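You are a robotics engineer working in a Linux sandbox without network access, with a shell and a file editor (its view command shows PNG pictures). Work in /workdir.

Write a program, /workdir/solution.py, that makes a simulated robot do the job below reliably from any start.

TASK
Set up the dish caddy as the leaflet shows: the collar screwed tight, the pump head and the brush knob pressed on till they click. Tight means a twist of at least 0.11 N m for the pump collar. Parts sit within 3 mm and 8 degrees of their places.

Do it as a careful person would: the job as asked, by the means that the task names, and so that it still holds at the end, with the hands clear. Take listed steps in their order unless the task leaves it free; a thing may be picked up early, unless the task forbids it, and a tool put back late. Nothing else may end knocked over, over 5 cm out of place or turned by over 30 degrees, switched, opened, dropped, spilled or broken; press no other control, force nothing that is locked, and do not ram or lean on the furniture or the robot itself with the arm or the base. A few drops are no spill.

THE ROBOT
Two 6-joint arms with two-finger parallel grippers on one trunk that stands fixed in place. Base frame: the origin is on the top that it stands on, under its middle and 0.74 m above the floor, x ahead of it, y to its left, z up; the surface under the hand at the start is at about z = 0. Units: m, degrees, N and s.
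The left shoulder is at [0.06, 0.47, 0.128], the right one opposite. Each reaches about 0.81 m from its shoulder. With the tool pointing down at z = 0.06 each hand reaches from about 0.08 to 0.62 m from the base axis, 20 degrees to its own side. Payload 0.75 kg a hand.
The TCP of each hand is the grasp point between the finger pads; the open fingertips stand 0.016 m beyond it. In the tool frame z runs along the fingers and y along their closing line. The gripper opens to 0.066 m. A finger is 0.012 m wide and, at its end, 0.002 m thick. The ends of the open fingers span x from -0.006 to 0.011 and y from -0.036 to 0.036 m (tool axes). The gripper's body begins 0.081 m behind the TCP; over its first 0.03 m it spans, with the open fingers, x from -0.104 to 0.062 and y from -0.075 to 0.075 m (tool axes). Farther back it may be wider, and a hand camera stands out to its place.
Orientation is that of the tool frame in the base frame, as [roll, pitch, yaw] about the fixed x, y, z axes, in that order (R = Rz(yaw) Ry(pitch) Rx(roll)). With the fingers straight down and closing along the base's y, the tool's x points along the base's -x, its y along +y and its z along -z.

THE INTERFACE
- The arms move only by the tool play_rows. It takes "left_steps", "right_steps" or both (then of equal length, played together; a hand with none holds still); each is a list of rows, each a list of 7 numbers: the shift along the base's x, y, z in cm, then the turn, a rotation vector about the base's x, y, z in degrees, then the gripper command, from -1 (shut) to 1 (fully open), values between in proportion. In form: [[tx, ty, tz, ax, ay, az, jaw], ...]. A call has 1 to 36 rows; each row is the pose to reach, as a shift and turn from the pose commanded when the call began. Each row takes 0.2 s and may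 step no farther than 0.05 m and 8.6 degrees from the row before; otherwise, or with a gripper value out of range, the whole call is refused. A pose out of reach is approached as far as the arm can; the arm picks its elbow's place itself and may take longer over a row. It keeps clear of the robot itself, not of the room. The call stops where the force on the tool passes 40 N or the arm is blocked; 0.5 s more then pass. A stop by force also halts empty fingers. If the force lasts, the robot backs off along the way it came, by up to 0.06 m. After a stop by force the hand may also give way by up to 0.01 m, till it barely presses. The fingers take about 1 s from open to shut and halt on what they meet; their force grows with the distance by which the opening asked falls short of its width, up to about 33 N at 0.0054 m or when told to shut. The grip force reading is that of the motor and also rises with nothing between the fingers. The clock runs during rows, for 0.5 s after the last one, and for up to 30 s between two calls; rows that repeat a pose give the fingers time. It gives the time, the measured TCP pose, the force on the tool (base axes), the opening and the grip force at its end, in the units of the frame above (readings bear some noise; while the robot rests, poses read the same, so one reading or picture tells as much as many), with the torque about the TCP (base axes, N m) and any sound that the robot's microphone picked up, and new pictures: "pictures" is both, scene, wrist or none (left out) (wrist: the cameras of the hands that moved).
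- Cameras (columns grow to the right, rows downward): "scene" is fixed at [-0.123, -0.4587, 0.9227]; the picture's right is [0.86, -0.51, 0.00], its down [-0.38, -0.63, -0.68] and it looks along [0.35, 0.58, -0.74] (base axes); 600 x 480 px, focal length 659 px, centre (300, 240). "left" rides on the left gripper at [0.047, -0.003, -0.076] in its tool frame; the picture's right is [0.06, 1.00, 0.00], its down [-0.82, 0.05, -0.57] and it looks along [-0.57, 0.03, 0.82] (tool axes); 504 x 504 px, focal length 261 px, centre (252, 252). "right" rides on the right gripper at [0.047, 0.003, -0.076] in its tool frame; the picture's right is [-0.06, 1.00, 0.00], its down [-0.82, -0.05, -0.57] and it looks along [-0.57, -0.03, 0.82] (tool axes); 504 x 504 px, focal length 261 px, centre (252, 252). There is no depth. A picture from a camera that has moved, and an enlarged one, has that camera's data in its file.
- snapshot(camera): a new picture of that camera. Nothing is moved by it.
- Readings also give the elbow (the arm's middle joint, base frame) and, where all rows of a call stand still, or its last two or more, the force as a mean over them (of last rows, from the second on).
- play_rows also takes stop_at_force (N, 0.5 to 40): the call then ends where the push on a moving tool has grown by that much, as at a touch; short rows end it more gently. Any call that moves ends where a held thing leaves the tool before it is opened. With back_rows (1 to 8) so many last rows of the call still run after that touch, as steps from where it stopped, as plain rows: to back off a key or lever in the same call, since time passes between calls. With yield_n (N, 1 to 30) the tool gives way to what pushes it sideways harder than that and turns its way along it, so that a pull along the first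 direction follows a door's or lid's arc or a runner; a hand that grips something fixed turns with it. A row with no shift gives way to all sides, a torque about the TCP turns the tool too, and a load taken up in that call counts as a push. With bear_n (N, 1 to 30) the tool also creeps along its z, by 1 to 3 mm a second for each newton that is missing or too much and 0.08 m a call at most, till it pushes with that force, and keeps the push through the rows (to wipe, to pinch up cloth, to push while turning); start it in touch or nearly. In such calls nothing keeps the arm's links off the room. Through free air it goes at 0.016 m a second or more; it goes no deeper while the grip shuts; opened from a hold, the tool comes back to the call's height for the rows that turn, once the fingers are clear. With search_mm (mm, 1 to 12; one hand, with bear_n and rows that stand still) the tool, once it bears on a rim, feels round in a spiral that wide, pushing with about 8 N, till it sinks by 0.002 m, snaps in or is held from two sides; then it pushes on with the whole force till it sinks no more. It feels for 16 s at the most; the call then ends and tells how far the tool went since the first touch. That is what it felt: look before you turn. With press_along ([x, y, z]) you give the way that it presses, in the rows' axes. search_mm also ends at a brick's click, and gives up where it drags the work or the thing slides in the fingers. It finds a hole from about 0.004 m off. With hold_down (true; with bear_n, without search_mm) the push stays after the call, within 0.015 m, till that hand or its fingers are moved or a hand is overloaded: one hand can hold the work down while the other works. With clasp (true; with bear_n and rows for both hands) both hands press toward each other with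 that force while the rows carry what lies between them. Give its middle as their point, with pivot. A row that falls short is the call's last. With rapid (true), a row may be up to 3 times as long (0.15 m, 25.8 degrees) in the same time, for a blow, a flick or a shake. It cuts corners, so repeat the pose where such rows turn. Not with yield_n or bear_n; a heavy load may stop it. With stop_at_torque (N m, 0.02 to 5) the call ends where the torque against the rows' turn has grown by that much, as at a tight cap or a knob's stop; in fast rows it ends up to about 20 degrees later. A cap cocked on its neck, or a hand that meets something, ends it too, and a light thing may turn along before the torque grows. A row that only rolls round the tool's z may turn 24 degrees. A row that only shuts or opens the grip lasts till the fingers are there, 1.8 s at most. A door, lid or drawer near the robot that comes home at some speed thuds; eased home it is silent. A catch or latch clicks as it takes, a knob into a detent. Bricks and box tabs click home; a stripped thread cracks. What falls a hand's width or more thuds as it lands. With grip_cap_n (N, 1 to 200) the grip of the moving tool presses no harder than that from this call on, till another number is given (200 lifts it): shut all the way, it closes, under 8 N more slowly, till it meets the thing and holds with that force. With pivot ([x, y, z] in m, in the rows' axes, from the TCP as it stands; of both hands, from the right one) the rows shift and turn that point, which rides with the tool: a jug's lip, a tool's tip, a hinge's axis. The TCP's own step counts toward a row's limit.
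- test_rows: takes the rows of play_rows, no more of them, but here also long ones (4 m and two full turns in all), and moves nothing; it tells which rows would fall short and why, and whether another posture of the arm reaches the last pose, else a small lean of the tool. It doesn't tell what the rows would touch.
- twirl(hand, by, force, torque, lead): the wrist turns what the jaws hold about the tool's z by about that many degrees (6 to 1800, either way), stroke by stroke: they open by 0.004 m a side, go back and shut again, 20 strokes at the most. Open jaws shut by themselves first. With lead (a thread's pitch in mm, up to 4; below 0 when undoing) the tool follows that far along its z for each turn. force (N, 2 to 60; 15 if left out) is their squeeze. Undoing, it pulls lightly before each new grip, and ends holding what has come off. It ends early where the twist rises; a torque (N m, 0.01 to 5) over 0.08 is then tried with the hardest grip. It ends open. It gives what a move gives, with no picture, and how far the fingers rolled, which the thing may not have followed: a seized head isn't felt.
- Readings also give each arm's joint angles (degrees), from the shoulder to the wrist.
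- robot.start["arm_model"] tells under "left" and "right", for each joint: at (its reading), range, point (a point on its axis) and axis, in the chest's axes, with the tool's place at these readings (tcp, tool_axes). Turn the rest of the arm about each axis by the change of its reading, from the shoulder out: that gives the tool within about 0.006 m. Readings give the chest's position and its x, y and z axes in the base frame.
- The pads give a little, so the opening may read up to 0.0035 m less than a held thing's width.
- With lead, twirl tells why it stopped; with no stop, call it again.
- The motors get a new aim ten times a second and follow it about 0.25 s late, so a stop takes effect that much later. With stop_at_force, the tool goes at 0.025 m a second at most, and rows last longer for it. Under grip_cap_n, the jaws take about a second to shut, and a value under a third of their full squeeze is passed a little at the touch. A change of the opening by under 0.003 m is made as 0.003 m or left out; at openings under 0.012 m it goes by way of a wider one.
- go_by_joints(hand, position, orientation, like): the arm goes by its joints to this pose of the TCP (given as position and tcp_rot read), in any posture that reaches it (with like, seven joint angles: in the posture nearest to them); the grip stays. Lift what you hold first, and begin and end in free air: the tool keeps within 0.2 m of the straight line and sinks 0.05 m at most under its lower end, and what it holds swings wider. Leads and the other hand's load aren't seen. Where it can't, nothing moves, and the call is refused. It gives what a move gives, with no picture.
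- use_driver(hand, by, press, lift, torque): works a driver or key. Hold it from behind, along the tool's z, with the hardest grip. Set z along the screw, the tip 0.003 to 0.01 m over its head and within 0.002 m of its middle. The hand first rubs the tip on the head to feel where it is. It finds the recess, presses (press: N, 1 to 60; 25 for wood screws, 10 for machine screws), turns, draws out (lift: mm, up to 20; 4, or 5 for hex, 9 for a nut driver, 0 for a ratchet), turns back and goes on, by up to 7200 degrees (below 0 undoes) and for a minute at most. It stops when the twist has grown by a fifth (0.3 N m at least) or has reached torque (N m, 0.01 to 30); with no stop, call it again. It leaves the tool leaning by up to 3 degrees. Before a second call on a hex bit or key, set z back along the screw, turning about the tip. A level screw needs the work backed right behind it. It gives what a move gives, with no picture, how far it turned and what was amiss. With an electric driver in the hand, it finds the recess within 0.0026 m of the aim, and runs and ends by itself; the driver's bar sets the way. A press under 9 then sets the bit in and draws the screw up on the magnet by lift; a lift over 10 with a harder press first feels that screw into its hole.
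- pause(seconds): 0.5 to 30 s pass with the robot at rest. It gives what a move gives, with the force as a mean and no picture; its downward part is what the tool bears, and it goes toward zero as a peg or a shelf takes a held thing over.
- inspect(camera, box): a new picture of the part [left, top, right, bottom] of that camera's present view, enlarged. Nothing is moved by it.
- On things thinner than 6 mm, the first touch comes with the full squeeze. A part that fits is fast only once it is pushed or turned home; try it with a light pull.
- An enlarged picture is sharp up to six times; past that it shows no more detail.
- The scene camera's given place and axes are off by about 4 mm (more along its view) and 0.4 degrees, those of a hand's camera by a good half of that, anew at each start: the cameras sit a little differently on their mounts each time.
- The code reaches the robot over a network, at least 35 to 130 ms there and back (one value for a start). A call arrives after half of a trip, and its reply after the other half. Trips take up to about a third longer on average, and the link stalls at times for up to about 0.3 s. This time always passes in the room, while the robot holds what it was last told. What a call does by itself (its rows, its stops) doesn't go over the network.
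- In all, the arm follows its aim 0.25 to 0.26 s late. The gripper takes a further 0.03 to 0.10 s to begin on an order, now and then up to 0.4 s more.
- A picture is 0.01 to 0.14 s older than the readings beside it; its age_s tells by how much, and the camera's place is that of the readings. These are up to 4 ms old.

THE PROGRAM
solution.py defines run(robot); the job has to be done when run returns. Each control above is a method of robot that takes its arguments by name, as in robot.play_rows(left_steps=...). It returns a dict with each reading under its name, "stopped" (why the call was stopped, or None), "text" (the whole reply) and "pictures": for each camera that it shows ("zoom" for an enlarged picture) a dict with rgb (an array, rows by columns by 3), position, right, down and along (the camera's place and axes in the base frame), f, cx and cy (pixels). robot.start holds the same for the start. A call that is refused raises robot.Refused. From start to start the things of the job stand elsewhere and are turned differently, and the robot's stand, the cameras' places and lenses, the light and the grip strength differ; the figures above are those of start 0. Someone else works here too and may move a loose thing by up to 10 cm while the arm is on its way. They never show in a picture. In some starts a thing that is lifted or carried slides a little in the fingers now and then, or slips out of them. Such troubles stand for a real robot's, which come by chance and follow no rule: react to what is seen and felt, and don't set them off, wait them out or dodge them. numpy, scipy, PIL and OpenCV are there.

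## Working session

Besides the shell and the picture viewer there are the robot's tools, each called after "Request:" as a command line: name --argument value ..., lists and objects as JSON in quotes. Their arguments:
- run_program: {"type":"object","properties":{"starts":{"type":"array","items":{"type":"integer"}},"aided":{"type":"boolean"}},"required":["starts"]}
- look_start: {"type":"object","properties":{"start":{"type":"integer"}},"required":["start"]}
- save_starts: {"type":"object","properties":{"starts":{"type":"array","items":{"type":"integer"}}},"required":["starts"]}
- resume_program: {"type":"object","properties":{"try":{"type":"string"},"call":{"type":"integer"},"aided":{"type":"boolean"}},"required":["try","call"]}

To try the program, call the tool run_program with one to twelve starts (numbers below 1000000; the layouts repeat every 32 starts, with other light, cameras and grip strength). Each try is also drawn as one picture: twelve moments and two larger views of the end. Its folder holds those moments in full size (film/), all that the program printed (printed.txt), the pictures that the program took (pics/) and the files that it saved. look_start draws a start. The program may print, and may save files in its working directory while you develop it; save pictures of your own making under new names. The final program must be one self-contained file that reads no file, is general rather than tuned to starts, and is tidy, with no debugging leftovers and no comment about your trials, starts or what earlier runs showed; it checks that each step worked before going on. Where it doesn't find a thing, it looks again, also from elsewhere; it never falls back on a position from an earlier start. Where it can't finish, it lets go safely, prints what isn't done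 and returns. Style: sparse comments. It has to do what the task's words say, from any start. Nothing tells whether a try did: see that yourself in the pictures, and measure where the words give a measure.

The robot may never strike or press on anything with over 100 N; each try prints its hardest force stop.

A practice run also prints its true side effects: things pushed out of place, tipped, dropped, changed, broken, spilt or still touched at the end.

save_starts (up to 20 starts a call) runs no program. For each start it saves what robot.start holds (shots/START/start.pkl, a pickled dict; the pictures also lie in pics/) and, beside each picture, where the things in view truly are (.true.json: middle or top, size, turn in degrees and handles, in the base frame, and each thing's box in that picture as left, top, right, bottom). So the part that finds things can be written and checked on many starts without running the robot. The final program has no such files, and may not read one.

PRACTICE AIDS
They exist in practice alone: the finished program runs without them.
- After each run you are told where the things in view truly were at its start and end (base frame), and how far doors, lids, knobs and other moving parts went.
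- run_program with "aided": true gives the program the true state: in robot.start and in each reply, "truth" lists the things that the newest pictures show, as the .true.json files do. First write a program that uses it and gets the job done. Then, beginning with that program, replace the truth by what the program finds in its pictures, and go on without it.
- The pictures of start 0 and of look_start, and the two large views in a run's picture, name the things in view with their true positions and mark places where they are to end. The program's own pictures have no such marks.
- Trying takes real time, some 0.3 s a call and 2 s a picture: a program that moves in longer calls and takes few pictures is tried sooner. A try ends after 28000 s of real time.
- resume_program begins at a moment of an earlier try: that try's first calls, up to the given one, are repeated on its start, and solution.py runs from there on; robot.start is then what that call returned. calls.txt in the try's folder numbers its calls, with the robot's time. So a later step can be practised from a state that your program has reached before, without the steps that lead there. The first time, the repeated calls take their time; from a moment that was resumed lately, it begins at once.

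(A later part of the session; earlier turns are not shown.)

```bash
cd /workdir; cat src/a_geometry.py src/b_arm.py
```

```text
"""Sets up the dish caddy.

Every part is an outline model fitted to the hand camera's pictures. The caddy
serves as the gauge for the hand's true pose, and the joints are steered with
their friction allowed for.
"""
import contextlib
import copy
import functools
import itertools

import cv2
import numpy as np
from scipy import ndimage
from scipy.spatial.transform import Rotation

MM = 1e-3
DEG = np.pi / 180


# ---------------------------------------------------------------- geometry

def pose(position=(0, 0, 0), rotation=None, yaw=0.0):
    T = np.eye(4)
    T[:3, 3] = position
    if rotation is None:
        T[:2, :2] = [[np.cos(yaw), -np.sin(yaw)], [np.sin(yaw), np.cos(yaw)]]
    else:
        T[:3, :3] = rotation
    return T


def turn(rotvec):
    return cv2.Rodrigues(np.array(rotvec, float))[0]


def rotvec_of(R):
    return Rotation.from_matrix(R).as_rotvec()


def inv(T):
    return pose(-T[:3, :3].T @ T[:3, 3], T[:3, :3].T)


def apply(T, points):
    return points @ T[:3, :3].T + T[:3, 3]


def twist(v):
    return pose(v[:3], turn(v[3:]))


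def untwist(T):
    return np.r_[T[:3, 3], rotvec_of(T[:3, :3])]


def shifted(T, by):
    return pose(T[:3, 3] + by, T[:3, :3])


def up(poses, height):
    return pose((0, 0, height)) @ poses


def back(poses, distance):
    return poses @ pose((0, 0, -distance))


def yaw_of(T):
    return np.arctan2(T[1, 0], T[0, 0])


def tilt_of(T):
    return np.arccos(np.clip(T[2, 2], -1, 1))


def levelled(T):
    return pose((*T[:2, 3], 0), yaw=yaw_of(T))


def wrap(angle, period=2 * np.pi):
    return (angle + period / 2) % period - period / 2


def unit(v):
    return v / (np.linalg.norm(v, axis=-1, keepdims=True) + 1e-12)


def spread(xy, z, tilt, yaw):
    """Standard deviations of a pose, given in mm and degrees."""
    return np.array([xy * MM, xy * MM, z * MM, tilt * DEG, tilt * DEG, yaw * DEG])


class Frame:
    """A pose in a parent frame; a fit may correct it, along and about the axes of its pivot."""

    def __init__(self, T, parent=None):
        self.T, self.parent, self.unknown, self.pivot = T, parent, self, np.eye(4)

    def chain(self):
        return [self] + (self.parent.chain() if self.parent else [])

    def world(self):
        return self.parent.world() @ self.T if self.parent else self.T

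    def attach(self, parent):
        self.T = inv(parent.world()) @ self.world() if parent else self.world()
        self.parent, self.pivot = parent, np.eye(4)

    def sensitivity(self):
        R, p = self.pivot[:3, :3], self.pivot[:3, 3]
        return np.block([[R, np.cross(p, R.T).T], [0 * R, R]])

    def deviation(self, mean):
        return untwist(inv(mean @ self.pivot) @ self.T @ self.pivot)

    def correct(self, step):
        self.T = self.T @ self.pivot @ twist(step) @ inv(self.pivot)


class Posture:
    """Where an arm's calibration puts its tool at these joint readings."""

    def __init__(self, arm, q):
        self.unknown, self.q, self.error, self.T = arm, q, None, None

    def chain(self):
        return [self]

    def world(self):
        if self.error is not self.unknown.error:
            self.error, self.T = self.unknown.error, self.unknown.tool(self.q)
        return self.T

    def sensitivity(self):
        return self.unknown.sensitivity(self.q)


def ring(z, radius, hx=None, hy=None, edge=1.0):
    """A circle or rounded rectangle, in mm; edge is how well it shows in a picture."""
    return z * MM, radius * MM, (hx or radius) * MM, (hy or radius) * MM, edge


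class Loft:
    """A solid, or a hole, swept through level rings."""

    CORNERS = ((1, 1), (-1, 1), (-1, -1), (1, -1))

    def __init__(self, *rings, at=(0, 0), hole=False, sides=1.0):
        self.rings, self.at, self.hole, self.sides = np.array(rings), np.array(at) * MM, hole, sides
        self.round = np.allclose(self.rings[:, 1], self.rings[:, 2])

    def distance(self, points):
        z, heights = points[..., 2], self.rings[:, 0]
        r, hx, hy = (np.interp(z, heights, self.rings[:, k]) for k in (1, 2, 3))
        x = np.abs(points[..., 0] - self.at[0]) - hx + r
        y = np.abs(points[..., 1] - self.at[1]) - hy + r
        side = np.hypot(np.maximum(x, 0), np.maximum(y, 0)) + np.minimum(np.maximum(x, y), 0) - r
        end = np.maximum(heights[0] - z, z - heights[-1])
        return np.hypot(np.maximum(side, 0), np.maximum(end, 0)) + np.minimum(np.maximum(side, end), 0)

    def rim(self, index, step):
        z, r, hx, hy, edge = self.rings[index]
        angles, centres = [], []
        arc = max(int(np.pi / 2 * r / step), 7 if self.round else 1)
        for k, corner in enumerate(self.CORNERS):
            a = np.array([hx - r, hy - r]) * corner
            b = np.array([hx - r, hy - r]) * self.CORNERS[(k + 1) % 4]
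            n = int(np.linalg.norm(b - a) / step)
            angles += [(k + (i + 0.5) / arc) * np.pi / 2 for i in range(arc)] + [(k + 1) * np.pi / 2] * n
            centres += [a] * arc + [a + (b - a) * (i + 0.5) / n for i in range(n)]
        c, s, one = np.cos(angles), np.sin(angles), np.ones(len(angles))
        return np.c_[self.at + centres + r * np.c_[c, s], z * one, -s, c, 0 * one, edge * one]

    def limbs(self, eye, step):
        """The outline of the side as seen from eye."""
        found = []
        for low, high in zip(self.rings, self.rings[1:]):
            n = int((high[0] - low[0]) / step)
            if n == 0 or self.hole or not self.sides:
                continue
            slope = (low[1] - high[1]) / (high[0] - low[0])
            for corner in [(0, 0)] if self.round else self.CORNERS:
                a, b = (self.at + (r[2:4] - r[1]) * corner for r in (low, high))
                to_eye = eye[:2] - a
                cos = (low[1] - slope * (eye[2] - low[0])) / (np.hypot(*to_eye) + 1e-9)
                for sign in (1, -1) if abs(cos) < 1 else ():
                    angle = np.arctan2(to_eye[1], to_eye[0]) + sign * np.arccos(cos)
                    out = np.array([np.cos(angle), np.sin(angle)])
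                    if np.all(out * corner >= 0):
                        found.append(segment(np.r_[a + low[1] * out, low[0]],
                                             np.r_[b + high[1] * out, high[0]], n, self.sides))
        return found


def segment(a, b, n, weight=1.0):
    """Edge samples, each a row of point, direction and weight."""
    t = (np.arange(n)[:, None] + 0.5) / n
    return np.c_[a + (b - a) * t, np.tile(np.r_[unit(b - a), weight], (n, 1))]


class Shape:
    RAY = np.r_[np.arange(1, 40, 1.3), np.arange(40, 130, 3)] * MM
    rest = np.eye(4)

    def __init__(self, *lofts, step=2.0):
        self.lofts, self.step = lofts, step * MM
        self.solids = [loft for loft in lofts if not loft.hole]
        self.rims = np.vstack([loft.rim(i, self.step) for loft in lofts
                               for i in np.flatnonzero(loft.rings[:, 4])])
        self.skin = np.vstack([loft.rim(i, 3 * self.step)[:, :3] for loft in self.solids
                               for i in range(len(loft.rings))])
        self.height = self.skin[:, 2].max()
        self.radius = np.hypot(*self.skin[:, :2].T).max()

    def distance(self, points):
        return np.min([loft.distance(points) for loft in self.solids], axis=0)

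    def hides(self, points, eye):
        """Which of the points this shape covers as seen from eye."""
        middle = np.array([0, 0, self.height / 2])
        size = np.hypot(self.radius, self.height / 2)
        ray = unit(eye - points)
        along = np.sum((middle - points) * ray, axis=1)
        near = np.linalg.norm(points + ray * np.maximum(along, 0)[:, None] - middle, axis=1) < size
        begin = np.maximum(along[near] - size, 0)
        probe = points[near, None] + ray[near, None] * (begin[:, None] + self.RAY)[..., None]
        inside = np.zeros(probe.shape[:2], bool)
        for loft in self.lofts:
            d = loft.distance(probe)
            inside = inside & (d > 0.15 * MM) if loft.hole else inside | (d < -0.15 * MM)
        near[near] = inside.any(axis=1)
        return near

    def edges(self, eye):
        return np.vstack([self.rims] + [limb for loft in self.lofts for limb in loft.limbs(eye, self.step)])


class Tumbled:
    """A shape that lies turned over on the table, with one of its points above the origin."""

    def __init__(self, shape, rotation, point):
        self.rest = pose((*-rotation[:2] @ point, -(shape.skin @ rotation[2]).min()), rotation)
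        self.shape, self.back, self.skin = shape, inv(self.rest), apply(self.rest, shape.skin)
        self.height = self.skin[:, 2].max()
        self.radius = np.hypot(*self.skin[:, :2].T).max()

    def distance(self, points):
        return self.shape.distance(apply(self.back, points))

    def hides(self, points, eye):
        return self.shape.hides(apply(self.back, points), apply(self.back, eye))

    def edges(self, eye):
        edges = self.shape.edges(apply(self.back, eye))
        return np.c_[apply(self.rest, edges[:, :3]), edges[:, 3:6] @ self.rest[:3, :3].T, edges[:, 6]]
from a_geometry import *  #dev


# --------------------------------------------------------------------- arm

OPEN = 0.066
DOWN = pose(rotation=np.diag([-1.0, 1, -1]))


class Trouble(Exception):
    """A step went wrong in a way that a fresh attempt may mend."""


class Arm:
    """An arm's kinematics, their calibration, and moves that allow for joint friction."""

    AXES = np.eye(3)[[2, 1, 1, 2, 1, 2]]
    LINKS = np.array([[0, 0, 0], [0.06, 0, 0.3], [0, 0, 0.3], [0, 0, 0], [0, 0, 0], [0, 0, 0.2]])
    LOW = np.array([-170, -95, 22, -80, 12, -168]) * DEG
    HIGH = np.array([170, 67, 170, 80, 122, 168]) * DEG
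    FRICTION = np.array([0.16, 1.0, 0.42, 0.12, 0.19, 0.17]) * DEG
    BREAKAWAY = np.array([0.06, 0.1, 0.13, 0.1, 0.08, 0.08]) * DEG
    ERROR_SPREAD = np.r_[np.full(6, 2 * DEG), spread(3, 3, 0.2, 0.2), spread(0.5, 0.7, 0.3, 0.3)]

    def __init__(self, robot, side):
        self.robot, self.side = robot, side
        self.shoulder = np.add(robot.start["arm_model"][side]["point"][1], robot.start["chest position"])
        self.error = np.zeros(18)
        self.sag = np.zeros(6)
        self.opening = OPEN
        self.held = self.mount = self.hold = None
        self.clicked = self.parked = False
        self.hand = Frame(np.eye(4))
        self.read(robot.start)
        self.aim = self.q

    def links(self, q):
        frames = [pose(self.shoulder)]
        for axis, link, angle in zip(self.AXES, self.LINKS, q):
            R = turn(axis * angle)
            frames.append(frames[-1] @ pose(R @ link, R))
        return frames

    def nominal_joints(self, T, beyond=np.nan):
        """Joint angles for one pose or an array of poses; beyond the arm's length, the elbow gets that angle."""
        upper, bend = np.hypot(*self.LINKS[1, ::2]), np.arctan2(*self.LINKS[1, ::2])
        fore = self.LINKS[2, 2]
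        x, y, z = np.moveaxis(T[..., :3, 3] - self.LINKS[5, 2] * T[..., :3, 2] - self.shoulder, -1, 0)
        cos = (x * x + y * y + z * z - upper ** 2 - fore ** 2) / (2 * upper * fore)
        elbow = np.where(np.abs(cos) < 1, np.arccos(np.clip(cos, -1, 1)), beyond)
        waist = np.arctan2(y, x)
        lift = np.arctan2(np.hypot(x, y), z) - np.arctan2(fore * np.sin(elbow), upper + fore * cos)
        angles = np.nan_to_num(np.stack([waist, lift + elbow], axis=-1))
        M = np.swapaxes(Rotation.from_euler("ZY", angles).as_matrix(), -1, -2) @ T[..., :3, :3]
        return np.stack([waist, lift - bend, elbow + bend, np.arctan2(M[..., 1, 2], M[..., 0, 2]),
                         np.arccos(np.clip(M[..., 2, 2], -1, 1)),
                         np.arctan2(M[..., 2, 1], -M[..., 2, 0])], axis=-1)

    def tool(self, q):
        return twist(self.error[6:12]) @ self.links(q + self.error[:6])[-1] @ twist(self.error[12:])

    def joints(self, T):
        T = inv(twist(self.error[6:12])) @ T @ inv(twist(self.error[12:]))
        return self.nominal_joints(T) - self.error[:6]

    def allows(self, q):
        return np.all((q > self.LOW) & (q < self.HIGH), axis=-1)

    def sensitivity(self, q):
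        """How each calibration error moves the tool, in the tool's frame."""
        frames = self.links(q + self.error[:6])
        back = inv(frames[-1])
        hinges = [(back @ frame, axis) for frame, axis in zip(frames, self.AXES)]
        hinges += [(back, axis) for axis in np.eye(3)]
        turns = np.array([np.r_[np.cross(T[:3, 3], T[:3, :3] @ a), T[:3, :3] @ a] for T, a in hinges]).T
        return np.c_[turns[:, :6], np.r_[back[:3, :3], np.zeros((3, 3))], turns[:, 6:], np.eye(6)]

    def deviation(self, mean):
        return self.error - mean

    def correct(self, step):
        self.error = self.error + step

    def read(self, reply):
        self.reply = reply
        rotation = Rotation.from_euler("xyz", reply[self.side + "_tcp_rot"], degrees=True).as_matrix()
        self.q = self.nominal_joints(pose(reply[self.side + "_position"], rotation), beyond=0.0)
        self.width = reply[self.side + "_gripper_width"]
        self.push, self.twist = reply[self.side + "_force"][2], reply[self.side + "_torque"][2]
        self.clicked |= any(sound in str(reply.get("heard")) for sound in ("snap", "click"))
        self.hand = Frame(self.hand.T, Posture(self, self.q))
        if self.held:
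            self.held.parent = self.hand

    def call(self, control, aim, **arguments):
        self.parked = False
        try:
            self.read(control(**arguments))
        except self.robot.Refused as refusal:
            raise Trouble(str(refusal)) from None
        self.aim = self.q if self.reply["stopped"] else aim
        if self.reply["stopped"]:
            raise Trouble(self.reply["stopped"])
        if any("out of reach" in key for key in self.reply):
            self.aim = self.q + self.sag
            raise Trouble("the arm falls short")

    def fold(self):
        """Leave a stretched posture by the joints, where rows might bend the elbow the wrong way."""
        like, q = list(self.reply[self.side + "_joint angles"]), self.q.copy()
        like[1:6:2] = -8, 84, 104
        q[[1, 2, 4]] = np.array(like[1:6:2]) * DEG
        T = self.links(q)[-1]
        self.call(self.robot.go_by_joints, q, hand=self.side, position=T[:3, 3].tolist(), like=like,
                  orientation=Rotation.from_matrix(T[:3, :3]).as_euler("xyz", degrees=True).tolist())

    def play(self, aims, **options):
        """Send these joint aims as rows."""
        for first in range(0, len(aims), 36):
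            start, rows = self.links(self.aim)[-1], []
            for aim in aims[first:first + 36]:
                T = self.links(aim)[-1]
                rows.append([*(T[:3, 3] - start[:3, 3]) * 100, *rotvec_of(T[:3, :3] @ start[:3, :3].T) / DEG,
                             2 * self.opening / OPEN - 1])
            self.call(self.robot.play_rows, aim, **{self.side + "_steps": np.round(rows, 4).tolist()}, **options)

    def follow(self, path, **options):
        """Lead each joint along the path by as much as its friction holds it back."""
        behind, aims = self.q, []
        for q in path:
            behind = np.clip(behind, q - self.BREAKAWAY, q + self.BREAKAWAY)
            aims.append(q + self.sag + self.FRICTION * (q - behind) / self.BREAKAWAY)
        self.play(self.spaced(aims + aims[-1:]), **options)

    def spaced(self, aims):
        rows, last = [], self.aim
        for aim in aims:
            n = int(self.length(last, aim) / 0.04) + 1
            rows += [last + (aim - last) * (k + 1) / n for k in range(n)]
            last = aim
        return rows

    def length(self, a, b):
        step = untwist(inv(self.links(a)[-1]) @ self.links(b)[-1])
        return max(np.linalg.norm(step[:3]), 0.3 * np.linalg.norm(step[3:]), 0.3 * np.abs(a - b).max())

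    def travel(self, *stations, pace=0.025):
        """Go through free air along straight lines in joint space."""
        corners = np.array([self.q, *stations])
        ends = np.cumsum([0] + [self.length(a, b) + 1e-9 for a, b in zip(corners, corners[1:])])
        along = eased(int(ends[-1] / pace + np.sqrt(ends[-1] / pace) * 2) + 1) * ends[-1]
        self.free_move([np.array([np.interp(s, ends, joint) for joint in corners.T]) for s in along])

    def free_move(self, path):
        far = self.length(self.q, path[-1]) > 0.06
        self.follow(path)
        self.sag = np.clip(self.sag + (path[-1] - self.q) * (0.7 if far else 0.3), -3 * DEG, 3 * DEG)

    def line(self, target, pace, partly=False):
        """Joints along the straight way to a pose; partly, as far as the arm reaches."""
        start = self.hand.world()
        shift, rotation = target[:3, 3] - start[:3, 3], rotvec_of(target[:3, :3] @ start[:3, :3].T)
        size = max(np.linalg.norm(shift), 0.3 * np.linalg.norm(rotation))
        poses = [pose(start[:3, 3] + shift * t, turn(rotation * t) @ start[:3, :3])
                 for t in eased(int(1.5 * size / pace) + 2)]
        path = self.joints(np.array(poses) @ inv(self.hand.T))
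        slack = np.maximum(np.maximum(self.LOW - self.q, self.q - self.HIGH), 0) + 2 * DEG
        fine = np.all((path > self.LOW - slack) & (path < self.HIGH + slack), axis=1)
        if not (partly or fine.all()):
            raise Trouble("out of reach")
        return list(path[np.minimum.accumulate(fine)]) or [self.q]

    def miss(self, target, point=(0, 0, 0)):
        """How far a point of the tool is from where the target pose would have it."""
        point = np.array(point, float)
        return apply(self.hand.world(), point) - apply(target, point)

    def move(self, target, pace=0.015, within=None, point=(0, 0, 0)):
        """Go straight to a pose, and correct until the point is within that distance."""
        for _ in range(4):
            self.free_move(self.line(target, pace))
            if within is None or np.linalg.norm(self.miss(target, point) * (1, 1, 0.4)) < within:
                break

    def retreat(self, target):
        self.free_move(self.line(target, 0.015, partly=True))

    def touch_down(self):
        """Sink until something bears what the hand holds."""
        here = self.hand.world()
        for height in np.arange(here[2, 3], 0, -0.004):
            self.follow(self.line(up(here, height - here[2, 3]), 0.006, partly=True))
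            if self.hand.world()[2, 3] > height + 0.005:
                break

    def grip(self, opening, **options):
        self.opening = min(opening, OPEN)
        self.play([self.aim] * 2, **options)

    def relax(self):
        """Take the lead off the joints, so that they stay put while the fingers move."""
        self.follow([self.q])

    def has_lost_hold(self):
        return self.held is not None and self.width < self.hold.width - self.hold.give - MM


def eased(n):
    return (1 - np.cos(np.arange(1, n + 1) / n * np.pi)) / 2
```

```bash
cd /workdir; cat src/c_vision.py src/d_parts.py
```

```text
from a_geometry import *  #dev


# ------------------------------------------------------------------ vision

FINGER_OUTLINE = np.array([[15.0, 15.4, -15], [8.7, 1.6, 16.5], [8.7, 0, 16.5],
                           [-1.2, 0, 16.6], [-21.9, 5.8, -40]]) * MM
FINGER_BULK = np.array([[-1.2, 0, 16.6], [8.7, 0, 16.5], [8.7, 1.7, 16.5], [-1.2, 1.7, 16.6],
                        [-23, 5.5, -42], [22, 5.5, -42], [20, 27, -42], [-23, 27, -42],
                        [-22, 5.5, -65], [26, 5.5, -52], [26, 34, -42], [26, 90, -52]]) * MM


def grid(centre, half, cell, z):
    x, y = (c + np.arange(-round(h / cell), round(h / cell) + 1) * cell for c, h in zip(centre, half))
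    return np.stack(np.meshgrid(x, y, [z]), axis=-1)[:, :, 0]


class View:
    """A picture and the frame of its camera."""

    def __init__(self, picture, camera, opening=None):
        self.rgb, self.f, self.camera = picture["rgb"], picture["f"], camera
        self.centre = np.array([picture["cx"], picture["cy"]]) - 0.5
        self.image = cv2.GaussianBlur(self.rgb.astype(np.float32), (0, 0), 0.6)
        self.opening, self.range = opening, 1.6 if opening is None else 0.62
        self.clear = np.ones(self.rgb.shape[:2], np.uint8)
        if opening is not None:
            self.mask_fingers()
        self.grey = self.table_grey()
        self.glare = cv2.erode(self.image.min(axis=2), np.ones((5, 5))) > 232

    def mask_fingers(self):
        self.clear[:] = 1
        for side in (1, -1):
            corners = (FINGER_BULK + (0, self.opening / 2, 0)) * (1, side, 1)
            pixels = self.project(apply(inv(self.camera.T), corners))
            cv2.fillConvexPoly(self.clear, cv2.convexHull(np.round(pixels).astype(np.int32)), 0)
        margin = 2 * int(1.5 + self.f / 260) + 1
        self.clear = cv2.erode(self.clear, np.ones((margin, margin), np.uint8))

    def project(self, points):
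        return points[..., :2] / np.maximum(points[..., 2:], 1e-3) * self.f + self.centre

    def pixels(self, points):
        return self.project(apply(inv(self.camera.world()), points))

    def shows(self, pixels):
        h, w = self.clear.shape
        x, y = np.moveaxis(np.round(np.clip(pixels, 0, (w - 1, h - 1))).astype(int), -1, 0)
        return (x > 2) & (y > 2) & (x < w - 3) & (y < h - 3) & (self.clear[y, x] > 0)

    def dazzled(self, pixels):
        return self.glare[tuple(np.round(pixels).astype(int).T[::-1])]

    def sample(self, pixels):
        pixels = pixels.astype(np.float32)
        return cv2.remap(self.image, pixels[..., 0], pixels[..., 1], cv2.INTER_CUBIC,
                         borderMode=cv2.BORDER_REPLICATE)

    def colours(self, pixels):
        """Chroma and log brightness, taken against the grey of the table."""
        colour = np.maximum(self.sample(pixels) + 4, 1) / (self.grey + 4)
        total = colour.sum(axis=-1, keepdims=True)
        return np.concatenate([-np.diff(colour, axis=-1) / total, np.log(total / 3)], axis=-1)

    def table_grey(self):
        pixels = self.pixels(grid((0.22, 0.2), (0.24, 0.36), 0.008, 0.0)).reshape(-1, 2)
        colour = self.sample(pixels[None])[0][self.shows(pixels)]
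        colour = colour[(np.ptp(colour, axis=1) < 0.2 * colour.max(axis=1)) & (colour.max(axis=1) > 70)]
        return np.median(colour, axis=0) if len(colour) > 20 else np.array([150.0, 148, 140])

    def normals(self, T, edges):
        pixels = self.project(apply(T, edges[:, :3]))
        along = unit(self.project(apply(T, edges[:, :3] + edges[:, 3:6] * 1e-4)) - pixels)
        return pixels, np.c_[along[:, 1], -along[:, 0]]

    def slopes(self, pixels, normal, offsets):
        """The change of colour across each edge sample, at these offsets along its normal."""
        line = pixels[:, None] + normal[:, None] * offsets[None, :, None]
        along = np.c_[-normal[:, 1], normal[:, 0]][:, None]
        profile = sum(self.sample(line + k * along) for k in (-1.2, 0, 1.2)) / 3
        return profile[:, 2:] - profile[:, :-2], profile[:, 1:-1]


def peak(strength, score, offsets):
    """Place and height of the best local maximum in each row."""
    is_peak = (strength[:, 1:-1] >= strength[:, :-2]) & (strength[:, 1:-1] > strength[:, 2:])
    score = score[:, 1:-1] * is_peak
    k, rows = score.argmax(axis=1) + 1, np.arange(len(score))
    a, b, c = strength[rows, k - 1], strength[rows, k], strength[rows, k + 1]
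    place = offsets[k] + np.clip(0.25 * (a - c) / np.minimum(a - 2 * b + c, -1e-6), -0.25, 0.25)
    return place, b * (score.max(axis=1) > 0)


class Match:
    """Edge samples of a frame, each with the line in the picture that it should lie on."""

    def __init__(self, view, frame, points, targets, normal, weight):
        self.view, self.frame, self.points = view, frame, points
        self.targets, self.normal, self.weight = targets, normal, weight

    def residuals(self):
        in_camera = apply(inv(self.view.camera.world()) @ self.frame.world(), self.points)
        return np.sum((self.view.project(in_camera) - self.targets) * self.normal, axis=1), in_camera

    def linearise(self, columns, size):
        error, p = self.residuals()
        slope = np.c_[self.normal, -np.sum(self.normal * p[:, :2], axis=1) / p[:, 2]] * self.view.f / p[:, 2:]
        J = np.zeros((len(error), size))
        for sign, frame in ((1, self.frame), (-1, self.view.camera)):
            for link in frame.chain():
                if link.unknown in columns:
                    T = inv(link.world()) @ self.view.camera.world()
                    push = slope @ T[:3, :3].T
                    J[:, columns[link.unknown]] += sign * np.c_[push, np.cross(apply(T, p), push)] @ link.sensitivity()
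        return error, J

    def support(self, tolerance=0.8):
        """The weight of the samples that lie on an edge in the picture."""
        return np.sum(self.weight * np.exp(-(self.residuals()[0] / tolerance) ** 2))


def uncovered(points, eye, things):
    free = np.ones(len(points), bool)
    for thing in things:
        back = inv(thing.world())
        free[free] = ~thing.shape.hides(apply(back, points[free]), apply(back, eye))
    return free


def visible_edges(view, thing, others):
    T, eye = thing.world(), view.camera.world()[:3, 3]
    edges = thing.shape.edges(apply(inv(T), eye))
    in_camera = apply(inv(view.camera.world()) @ T, edges[:, :3])
    edges = edges[view.shows(view.project(in_camera)) & (in_camera[:, 2] > 0.02)]
    return edges[uncovered(apply(T, edges[:, :3]), eye, dict.fromkeys([thing, *others]))]


def match_edges(view, frame, edges, reach):
    pixels, normal = view.normals(inv(view.camera.world()) @ frame.world(), edges)
    offsets = np.arange(-np.ceil(reach) - 1, np.ceil(reach) + 1.01, 0.5)
    strength = np.linalg.norm(view.slopes(pixels, normal, offsets)[0], axis=2)
    offsets = offsets[1:-1]
    place, height = peak(strength, np.sqrt(strength) * np.exp(-(offsets / reach) ** 2), offsets)
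    targets = pixels + normal * place[:, None]
    weight = edges[:, 6] * np.clip((height - 2) / 10, 0, 1) * view.shows(targets)
    return Match(view, frame, edges[:, :3], targets, normal, weight)


def solve(matches, priors, scale, rounds=2):
    """Correct the unknowns, each given with its prior mean and spread, so that the matches agree."""
    stiffness = np.concatenate([sigma for _, sigma in priors.values()]) ** -2.0
    ends = np.cumsum([0] + [len(sigma) for _, sigma in priors.values()])
    columns = {unknown: slice(a, b) for unknown, a, b in zip(priors, ends, ends[1:])}
    for _ in range(rounds):
        H = np.diag(stiffness)
        b = stiffness * np.concatenate([unknown.deviation(mean) for unknown, (mean, _) in priors.items()])
        for match in matches:
            error, J = match.linearise(columns, len(b))
            weight = match.weight / (1 + (error / scale) ** 2) ** 2
            H += J.T @ (J * weight[:, None])
            b += J.T @ (weight * error)
        step = np.linalg.solve(H, -b)
        for unknown, column in columns.items():
            unknown.correct(step[column])


def refine(sightings, priors, reaches):
    """Fit edges given as (view, frame, samples), narrowing the search step by step."""
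    for reach in reaches:
        matches = [match_edges(view, frame, edges, reach) for view, frame, edges in sightings]
        solve(matches, priors, reach / 2)
    return matches


def placement(picture):
    axes = np.array([picture["right"], picture["down"], picture["along"]]).T
    return pose(picture["position"], Rotation.from_matrix(axes).as_matrix())


def finger_edges(opening):
    """The fingers' outline, directed so that the normals point off the fingers."""
    edges = []
    for side in (1, -1):
        a, b, _, _, e = corners = (FINGER_OUTLINE + (0, opening / 2, 0)) * (1, side, 1)
        for start, end, n in ((b, a, 14), (corners[3], corners[2], 6), (e, corners[3], 20)):
            edges.append(segment(start + (end - start) * 0.06, end - (end - start) * 0.06, n)
                         * [1, 1, 1, side, side, side, 1])
    return np.vstack(edges)


def find_mount(pictures, nominal):
    """Where the camera sits on the hand, from the fingers in (picture, opening) pairs."""
    hand = Frame(np.eye(4))
    camera = Frame(nominal, hand)
    views = [(View(picture, camera), finger_edges(opening)) for picture, opening in pictures]
    for reach in (16, 10, 6, 3, 2, 2):
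        matches = []
        for view, edges in views:
            pixels, normal = view.normals(inv(camera.T), edges)
            offsets = np.arange(-reach - 1, reach + 1.01, 0.5)
            slope, colour = view.slopes(pixels, normal, offsets)
            rise = slope.mean(axis=2) * (colour.mean(axis=2) - slope.mean(axis=2) / 2 < 120)
            place, height = peak(rise, np.maximum(rise, 0), offsets[1:-1])
            matches.append(Match(view, hand, edges[:, :3], pixels + normal * place[:, None], normal,
                                 np.clip(height / 25, 0, 1) ** 2))
        solve(matches, {camera: (nominal, spread(4, 4, 0.45, 0.45))}, max(0.5, reach * 0.3), 3)
    return camera.T
from c_vision import *  #dev


# ------------------------------------------------------------------- parts

def well(at, floor, top, *section):
    return Loft(ring(floor, *section, edge=0), ring(top, *section), ring(top + 5, *section, edge=0),
                at=(at, 0), hole=True)


def sponge_shape(width):
    section = 0.12 * width, width / 2, 33
    return Shape(Loft(ring(1.5, *section, 0.5), ring(72.4 - 0.1 * width, *section)))


SHAPES = {
    "caddy": Shape(Loft(ring(0, 11, 97.7, 46.8, 0), ring(34, 10.4, 97.7, 46.8), sides=0),
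                   well(-64, 6, 34, 4.5, 25.5, 25.5), well(4, 20, 34, 27.5), well(68, 6, 34, 3.4, 19.5, 38.5),
                   step=3),
    "bottle": Shape(Loft(ring(1.5, 4.8, 24.8, 24.8, 0.5), ring(86.7, 4.8, 24.8, 24.8)),
                    Loft(ring(86.7, 12.3, edge=0.3), ring(102.8, 12.3)), well(0, 20, 102.8, 8.3), step=3),
    "holder": Shape(Loft(ring(0, 22, edge=0.5), ring(45.9, 22)), well(0, 8, 45.9, 4.5)),
    "pump": Shape(Loft(ring(0, 2.9, edge=0), ring(64, 2.9, edge=0), ring(70.5, 7.7, edge=0.5), ring(91, 7.7, edge=0)),
                  Loft(ring(91, 12.3, edge=0), ring(92.2, 12.3)),
                  Loft(ring(92.2, 6, edge=0), ring(110.3, 6, edge=0.5)),
                  Loft(ring(110.3, 4, edge=0), ring(120, 4, edge=0.5))),
    "collar": Shape(Loft(ring(0, 16.1, edge=0.7), ring(15.7, 16.1)), well(0, -1, 15.7, 6.2)),
    "head": Shape(Loft(ring(0, 10.5, edge=0.5), ring(17.5, 10.4)),
                  Loft(ring(13.2, 1, 4, 13.5, 0.3), ring(15.8, 1, 4, 13.5), at=(0, -21.6)), step=1.5),
    "cup": Shape(Loft(ring(1.5, 27, edge=0.5), ring(25.8, 27)), well(0, 3, 25.8, 23.6)),
    "brush": Shape(Loft(ring(0, 20, edge=0), ring(23.5, 20, edge=0), sides=0),
                   Loft(ring(23.5, 22), ring(34.4, 22), ring(36.5, 20.2, edge=0)),
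                   Loft(ring(36.5, 6, edge=0.5), ring(45.3, 6, edge=0.5))),
    "knob": Shape(Loft(ring(1.5, 16.8, edge=0.7), ring(18.2, 16.8, edge=0), ring(25.7, 14.2))),
    "basket": Shape(Loft(ring(1.5, 3, 18.9, 37.9, 0.5), ring(45.9, 3, 18.9, 37.9)), well(0, 3, 45.9, 1, 16.9, 35.9)),
    "sponge": sponge_shape(27.6),
}


def bored(name, radius, depth):
    bore = Loft(ring(-5, radius, edge=0), ring(0, radius, edge=1.5), ring(depth, radius, edge=0), hole=True)
    return Shape(*SHAPES[name].lofts, bore, step=1.5)


UNDERSIDES = {
    **SHAPES, "collar": bored("collar", 13, 13), "knob": bored("knob", 6, 11),
    "brush": Shape(Loft(ring(0, 21, edge=0.3), ring(23.5, 20, edge=0), sides=0.5), *SHAPES["brush"].lofts[1:]),
}


class Part:
    """What a part looks like from above.

    face is the height of its top outline in mm, tint its red-green and green-blue
    chroma, shade its log brightness against the table with the spread of that, and
    symmetry how many times it repeats in a full turn (0 for a round one).
    """

    def __init__(self, name, face, tint, shade, symmetry):
        self.name, self.shape, self.face = name, SHAPES[name], face * MM
        self.tint, self.shade, self.symmetry = np.array(tint), shade, symmetry
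        self.better, self.poses = None, [self]

    def fall(self, tilt, spin, point, width, face, symmetry=1, tint=None):
        """Add the pose that this one tips into about its y axis, once spun about z.

        Gripped at that point, across that width, the part can be tipped back.
        """
        fallen = copy.copy(self)
        rotation = turn((0, tilt * DEG, 0)) @ turn((0, 0, spin * DEG)) @ self.shape.rest[:3, :3]
        fallen.shape = Tumbled(UNDERSIDES[self.name], rotation, np.array(point) * MM)
        fallen.face, fallen.symmetry, fallen.better = face * MM, symmetry, self
        fallen.middle, fallen.width = apply(fallen.shape.rest, np.array(point) * MM)[2] / MM, width
        fallen.tint = np.array(tint or self.tint)
        self.poses.append(fallen)
        return fallen

    def likeness(self, colours):
        size = np.linalg.norm(self.tint)
        along = self.tint / size
        off = colours[..., :2] - self.tint
        chi = ((off @ along / (0.014 + 0.25 * size)) ** 2 + (off @ (-along[1], along[0]) / (0.016 + 0.1 * size)) ** 2
               + ((colours[..., 2] - self.shade[0]) / self.shade[1]) ** 2)
        return (1 + chi / 4) ** -2


PARTS = {part.name: part for part in (
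    Part("caddy", 34, (-0.055, -0.027), (-0.1, 0.6), 1),
    Part("bottle", 86.7, (0.21, 0.11), (-0.5, 0.5), 4),
    Part("holder", 45.9, (0.085, 0.115), (-0.12, 0.4), 0),
    Part("pump", 92.2, (-0.001, -0.006), (0.2, 0.3), 0),
    Part("collar", 15.7, (-0.002, -0.016), (-0.95, 0.4), 0),
    Part("head", 17, (-0.003, -0.016), (0.3, 0.3), 1),
    Part("cup", 25.8, (-0.003, -0.007), (0.05, 0.5), 0),
    Part("brush", 34.4, (0.067, 0.119), (0.0, 0.35), 0),
    Part("knob", 24, (-0.2, 0.107), (-0.22, 0.4), 0),
    Part("basket", 45.9, (-0.004, -0.013), (-0.15, 0.6), 2),
    Part("sponge", 69.6, (0.183, 0.2), (-0.18, 0.35), 2),
)}

PARTS["bottle"].fall(90, 0, (0, 0, 50), 50, 48)
PARTS["pump"].poses.clear()
PARTS["pump"].fall(84, 0, (0, 0, 101), 12, 10)
PARTS["collar"].fall(90, 0, (0, 0, 8), 32.5, 18).fall(90, 0, (0, 0, 8), 32.5, 15.7, 0)
PARTS["cup"].fall(90, 0, (0, 0, 13), 54, 30).fall(90, 0, (0, 0, 13), 54, 24.3, 0)
PARTS["brush"].fall(89, 0, (0, 0, 29), 44, 25, tint=(0.028, 0.08)).fall(58, 0, (0, 0, 29), 44, 30)
PARTS["knob"].fall(90, 0, (0, 0, 11), 34, 19).fall(90, 0, (0, 0, 11), 34, 24.2, 0)
PARTS["basket"].fall(90, 90, (0, 0, 30), 38, 75).fall(90, 90, (15, 0, 23), 46, 37.8)
PARTS["basket"].poses[1].fall(90, 0, (0, 0, 30), 38, 44.4, 2)

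IN_HOLDER = pose((0, 0, 8 * MM))


class Thing(Frame):
    """A part at its place; home is the pose that a seat or a hand holds it in."""

    def __init__(self, part, T, parent=None):
        super().__init__(T, parent)
        self.name, self.part, self.shape = part.name, part, part.shape
        self.home, self.dropped = T if parent else None, False

    def attach(self, parent):
        super().attach(parent)
        self.home, self.dropped, self.shape = None, False, self.part.shape

    def fall(self):
        self.attach(None)
        self.T, self.dropped = levelled(self.T), True

    def grip(self, T, pad):
        self.T = self.home = T
        self.pivot = inv(T) @ pose(pad)

    def squeeze(self, width):
        if self.name == "sponge":
            self.shape = sponge_shape(max(width / MM - 0.4, 7))
```

```bash
cd /workdir; cat src/e_detect.py src/f_plan.py
```

```text
from d_parts import *  #dev


# --------------------------------------------------------------- detection

ABOVE = np.array([0, 0, 10.0])


class Stencil:
    """The outline and the footprint of a part, seen from straight above."""

    def __init__(self, part):
        self.part, self.reach, shape = part, part.shape.radius, part.shape
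        self.cell = 3 * MM if part.name == "caddy" else 1.5 * MM
        edges = shape.edges(ABOVE)
        x, y, z, dx, dy, _, weights = edges[~shape.hides(edges[:, :3], ABOVE)].T
        self.points, self.angles = np.c_[x, y], np.arctan2(dx, -dy)
        self.weights = weights * np.exp(-((z - part.face) / 0.008) ** 2) * np.hypot(dx, dy)
        cells = grid((0, 0), (self.reach, self.reach), self.cell, -MM).reshape(-1, 3)
        self.footprint = cells[shape.hides(cells, ABOVE), :2]
        count = int(2 * np.pi * self.reach / (3 * self.cell) / part.symmetry) if part.symmetry else 1
        self.yaws = np.arange(count) * 2 * np.pi / count / max(part.symmetry, 1)

    def kernel(self, points, values, yaw):
        half = int(self.reach / self.cell) + 2
        x, y = np.round(points @ pose(yaw=yaw)[:2, :2].T / self.cell).astype(int).T + half
        kernel = np.zeros((2 * half + 1, 2 * half + 1), np.float32)
        np.add.at(kernel, (y, x), values)
        return kernel

    def search(self, view, centre, half, count=3):
        """The poses in this patch of the table where the part fits best."""
        cells = grid(centre, np.add(half, self.reach), self.cell, self.part.face)
        pixels = view.pixels(cells)
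        seen = view.shows(pixels) & (np.linalg.norm(cells - view.camera.world()[:3, 3], axis=2) < view.range)
        likeness = (self.part.likeness(view.colours(pixels)) * seen).astype(np.float32)
        likely = cv2.blur(likeness, (7, 7)) > 0.4
        if not likely.any():
            return []
        border = int(2 * self.reach / self.cell)
        window = tuple(slice(max(k.min() - border, 0), k.max() + border) for k in np.nonzero(likely))
        cells, pixels, seen, likeness = cells[window], pixels[window], seen[window], likeness[window]
        fields = edge_directions(view.sample(pixels), seen)
        best, best_yaw = np.zeros(seen.shape, np.float32), np.zeros(seen.shape)
        for yaw in self.yaws:
            angles = 2 * (self.angles + yaw)
            outline = sum(correlate(field, self.kernel(self.points, self.weights * wave(angles), yaw))
                          for field, wave in zip(fields, (np.cos, np.sin))) / self.weights.sum()
            score = outline * correlate(likeness, self.kernel(self.footprint, 1 / len(self.footprint), yaw))
            best_yaw[score > best] = yaw
            best = np.maximum(best, score)
        best *= np.all(np.abs(cells[..., :2] - centre) <= half, axis=2)
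        peaks = np.argwhere((best == ndimage.maximum_filter(best, 9)) & (best > max(0.04, 0.4 * best.max())))
        peaks = sorted(map(tuple, peaks), key=lambda k: -best[k])[:count]
        return [pose((*cells[k][:2], 0), yaw=best_yaw[k]) for k in peaks]

    def colour_fit(self, view, T, others=()):
        """How well the colour agrees where nothing covers the part, and what share of it is in the picture."""
        cells = self.footprint[::len(self.footprint) // 150 + 1]
        points = apply(T, np.c_[cells, np.full(len(cells), self.part.face)])
        pixels = view.pixels(points)
        seen = view.shows(pixels)
        likeness = self.part.likeness(view.colours(pixels[None])[0])
        free = seen & uncovered(points, view.camera.world()[:3, 3], others)
        return likeness[free].sum() / max(free.sum(), seen.sum() / 3, 1), seen.mean()


def correlate(image, kernel):
    return cv2.filter2D(image, -1, kernel, borderType=cv2.BORDER_CONSTANT)


def edge_directions(image, seen):
    """Cosine and sine of twice the gradient's direction, fading out on faint edges."""
    dx, dy = (cv2.Sobel(image, -1, *order) / 8 for order in ((1, 0), (0, 1)))
    xx, yy, xy = (dx * dx).sum(axis=2), (dy * dy).sum(axis=2), (dx * dy).sum(axis=2)
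    scale = cv2.erode(seen.astype(np.float32), np.ones((3, 3))) / (xx + yy + 80)
    return [cv2.GaussianBlur(field * scale, (0, 0), 0.7) for field in (xx - yy, 2 * xy)]


stencil_of = functools.lru_cache(maxsize=None)(Stencil)


def judge(view, thing, others):
    """Fit a supposed thing to the picture; returns how well it agrees and how much of it shows."""
    stencil = stencil_of(thing.part)
    seen = stencil.colour_fit(view, thing.world())[1]
    if seen < 0.3:
        return 0.0, 0.0
    edges = visible_edges(view, thing, others)
    if len(edges) < 12:
        return 0.0, 0.0
    size = view.f * 0.004 / np.linalg.norm(thing.world()[:3, 3] - view.camera.world()[:3, 3])
    match, = refine([(view, thing, edges)], {thing: (thing.T, spread(4, 2, 0.5, 6))},
                    (size + 1.5, size / 2 + 1.5, 2))
    colour = stencil.colour_fit(view, thing.world(), others)[0]
    return match.support() / edges[:, 6].sum() * np.sqrt(colour), seen
from e_detect import *  #dev
from b_arm import *  #dev


# ---------------------------------------------------------------- planning

BODY = np.array([[[-32, -75, -105], [30, 75, -72]], [[-112, -22, -135], [-60, 22, -85]],
                 [[-60, -22, -135], [-30, 22, -98]], [[30, -12, -95], [62, 12, -70]],
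                 [[-32, -32, -240], [32, 32, -100]]]) * MM
FINGER = np.array([[-72, -22, 24, 26], [-45, -28, 28, 26], [-15, -16, 17, 15.5], [16.5, -3, 9.5, 2.2]]) * MM
PAD = np.array([2.0, 0, 11.5]) * MM
STRIP, CLUTTER = (-0.1, 0.6), 0.105  # beside this strip of y stand other jobs' things, up to that height


def box_distance(*beyond):
    beyond = np.stack(beyond)
    return np.linalg.norm(np.maximum(beyond, 0), axis=0) + np.minimum(beyond.max(axis=0), 0)


def gripper_distance(points, opening, fingers=True):
    x, y, z = points[..., 0], np.abs(points[..., 1]), points[..., 2]
    distances = [box_distance(np.maximum(a[0] - x, x - b[0]), y - b[1], np.maximum(a[2] - z, z - b[2]))
                 for a, b in BODY]
    if fingers:
        back, front, thick = (np.interp(z, FINGER[:, 0], FINGER[:, k]) for k in (1, 2, 3))
        y = y - opening / 2
        distances.append(box_distance(np.maximum(back - x, x - front), np.maximum(-y, y - thick),
                                      np.maximum(FINGER[0, 0] - z, z - FINGER[-1, 0])))
    return np.min(distances, axis=0)


def gripper_corners(opening):
    corners = [corner for box in BODY for corner in itertools.product(*box.T)]
    return np.array(corners + [(x, side * (opening / 2 + thick), z) for z, back, front, thick in FINGER
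                               for x in (back, front) for side in (1, -1)])


def carry(poses, points):
    return points @ np.swapaxes(poses[:, :3, :3], 1, 2) + poses[:, None, :3, 3]


def clearance(poses, opening, obstacles, held=None, tips=1):
    """The gap around the gripper, and what it holds, at each tool pose; at the fingertips it counts tips times."""

    def worth(points):
        return np.interp(points[..., 2], (-0.06, -0.005), (1, tips))

    corners = gripper_corners(opening)
    if held:
        corners = np.vstack([corners, apply(held.T, held.shape.skin)])
    weights, over_table = worth(corners), np.interp(corners[:, 2], (-0.06, -0.005), (2, 8))
    corners, inverses = carry(poses, corners), np.linalg.inv(poses)
    gap = np.full(len(poses), 1.0)
    for thing in obstacles:
        T = thing.world()
        if np.linalg.norm(poses[:, :2, 3] - T[:2, 3], axis=1).min() < 0.22 + thing.shape.radius:
            skin = carry(inverses, apply(T, thing.shape.skin))
            gap = np.min([gap, (thing.shape.distance(apply(inv(T), corners)) * weights).min(axis=1),
                          (gripper_distance(skin, opening) * worth(skin)).min(axis=1)], axis=0)
            if held:
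                gap = np.minimum(gap, held.shape.distance(apply(inv(held.T), skin)).min(axis=1))
    body = corners[:, :8 * len(BODY)]
    outside = np.maximum(np.minimum(body[..., 1] - STRIP[0], STRIP[1] - body[..., 1]), body[..., 2] - CLUTTER)
    return np.min([gap, (corners[..., 2] * over_table).min(axis=1), outside.min(axis=1).clip(0.004)], axis=0)


def fixture(position, *lofts):
    frame = Frame(pose(position))
    frame.shape = Shape(*lofts, step=5)
    return frame


def robot_fixtures(arms):
    """The robot's own body, with the margin that the arms keep from it."""
    trunk = fixture((0, 0, 0), Loft(ring(0, 62), ring(55, 62), ring(75, 35)),
                    Loft(ring(60, 100), ring(115, 97), ring(160, 80), ring(250, 65), ring(400, 40), at=(-90, 0)))
    base = Loft(ring(0, 100), ring(22, 100), *(ring(z, 92) for z in range(25, 186, 20)))
    return [trunk] + [fixture((*arm.shoulder[:2], 0), base) for arm in arms]


def leaflet_fixture(foot, y):
    """A card that stands like a tent, with its near foot at that x."""
    return fixture((foot + 0.0965, y, 0), Loft(*(ring(z, 1, 96.5 - 0.36 * z, 220) for z in range(0, 266, 22))))


def grasp_pose(tip, yaw, lean, pad=PAD):
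    """The tool in a part's frame, with the fingertips at that height on its axis."""
    height = tip + FINGER[-1, 0] - pad[2] + 4 * MM * abs(np.sin(lean))
    return pose((0, 0, height), yaw=yaw) @ pose(rotation=turn((0, -lean, 0))) @ DOWN @ pose(-pad)


def lowest(arm, T):
    points = gripper_corners(arm.opening)
    if arm.held:
        points = np.vstack([points, apply(arm.held.T, arm.held.shape.skin)])
    return apply(T, points)[:, 2].min()


def lifted(arm, T, level):
    """Joints for this pose raised to a level, drawn in or leant where the arm is too short."""
    T = up(T, max(level - lowest(arm, T), 0))
    out = unit((T[:3, 3] - arm.shoulder) * (1, 1, 0))
    for inward, lean in sorted(itertools.product(np.arange(0, 0.2, 0.01), np.arange(0, 31, 5) * DEG),
                               key=lambda option: option[0] + 0.15 * option[1]):
        q = arm.joints(pose(T[:3, 3] - out * inward, turn(np.cross(out, (0, 0, lean))) @ T[:3, :3]))
        if arm.allows(q):
            return q
    return None


def route(arm, target, obstacles, floor):
    """Stations in joint space on the lowest clear way to the target."""
    goal, best = arm.joints(target), (-np.inf, None)
    if not arm.allows(goal):
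        raise Trouble("out of reach")
    for level in np.arange(floor, 0.33, 0.02):
        rise, fall = lifted(arm, arm.tool(arm.q), level), lifted(arm, target, level)
        if rise is None or fall is None:
            continue
        shares = np.linspace(0, 1, int(arm.length(rise, fall) / 0.015) + 2)
        poses = np.array([arm.tool(rise + (fall - rise) * share) for share in shares])
        gap = clearance(poses, arm.opening, obstacles, arm.held).min()
        if gap > best[0]:
            best = gap, (rise, fall, goal)
        if gap > 0.02:
            break
    if best[0] < 0.003:
        raise Trouble("no clear way")
    return best[1]


def posture_costs(arm, stages, obstacles):
    """How poor each option is, given as stages of (tool poses, opening) that it passes through."""
    cost = np.zeros(len(stages[0][0]))
    for poses, opening in stages:
        q = arm.joints(poses)
        room = np.nan_to_num(np.minimum(q - arm.LOW, arm.HIGH - q).min(axis=1))
        fine = (room > 2 * DEG) & np.isfinite(cost)
        gap = np.zeros(len(poses))
        if fine.any():
            gap[fine] = clearance(poses[fine], opening, obstacles, tips=6)
        worst = 3 * np.exp(-room.clip(0) / (8 * DEG)) + 6 * np.exp(-gap.clip(0) / 0.008)
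        cost = np.where(gap > 0, np.maximum(cost, worst), np.inf)
    return cost + 0.15 * np.abs(np.nan_to_num(q[:, 5]))
```

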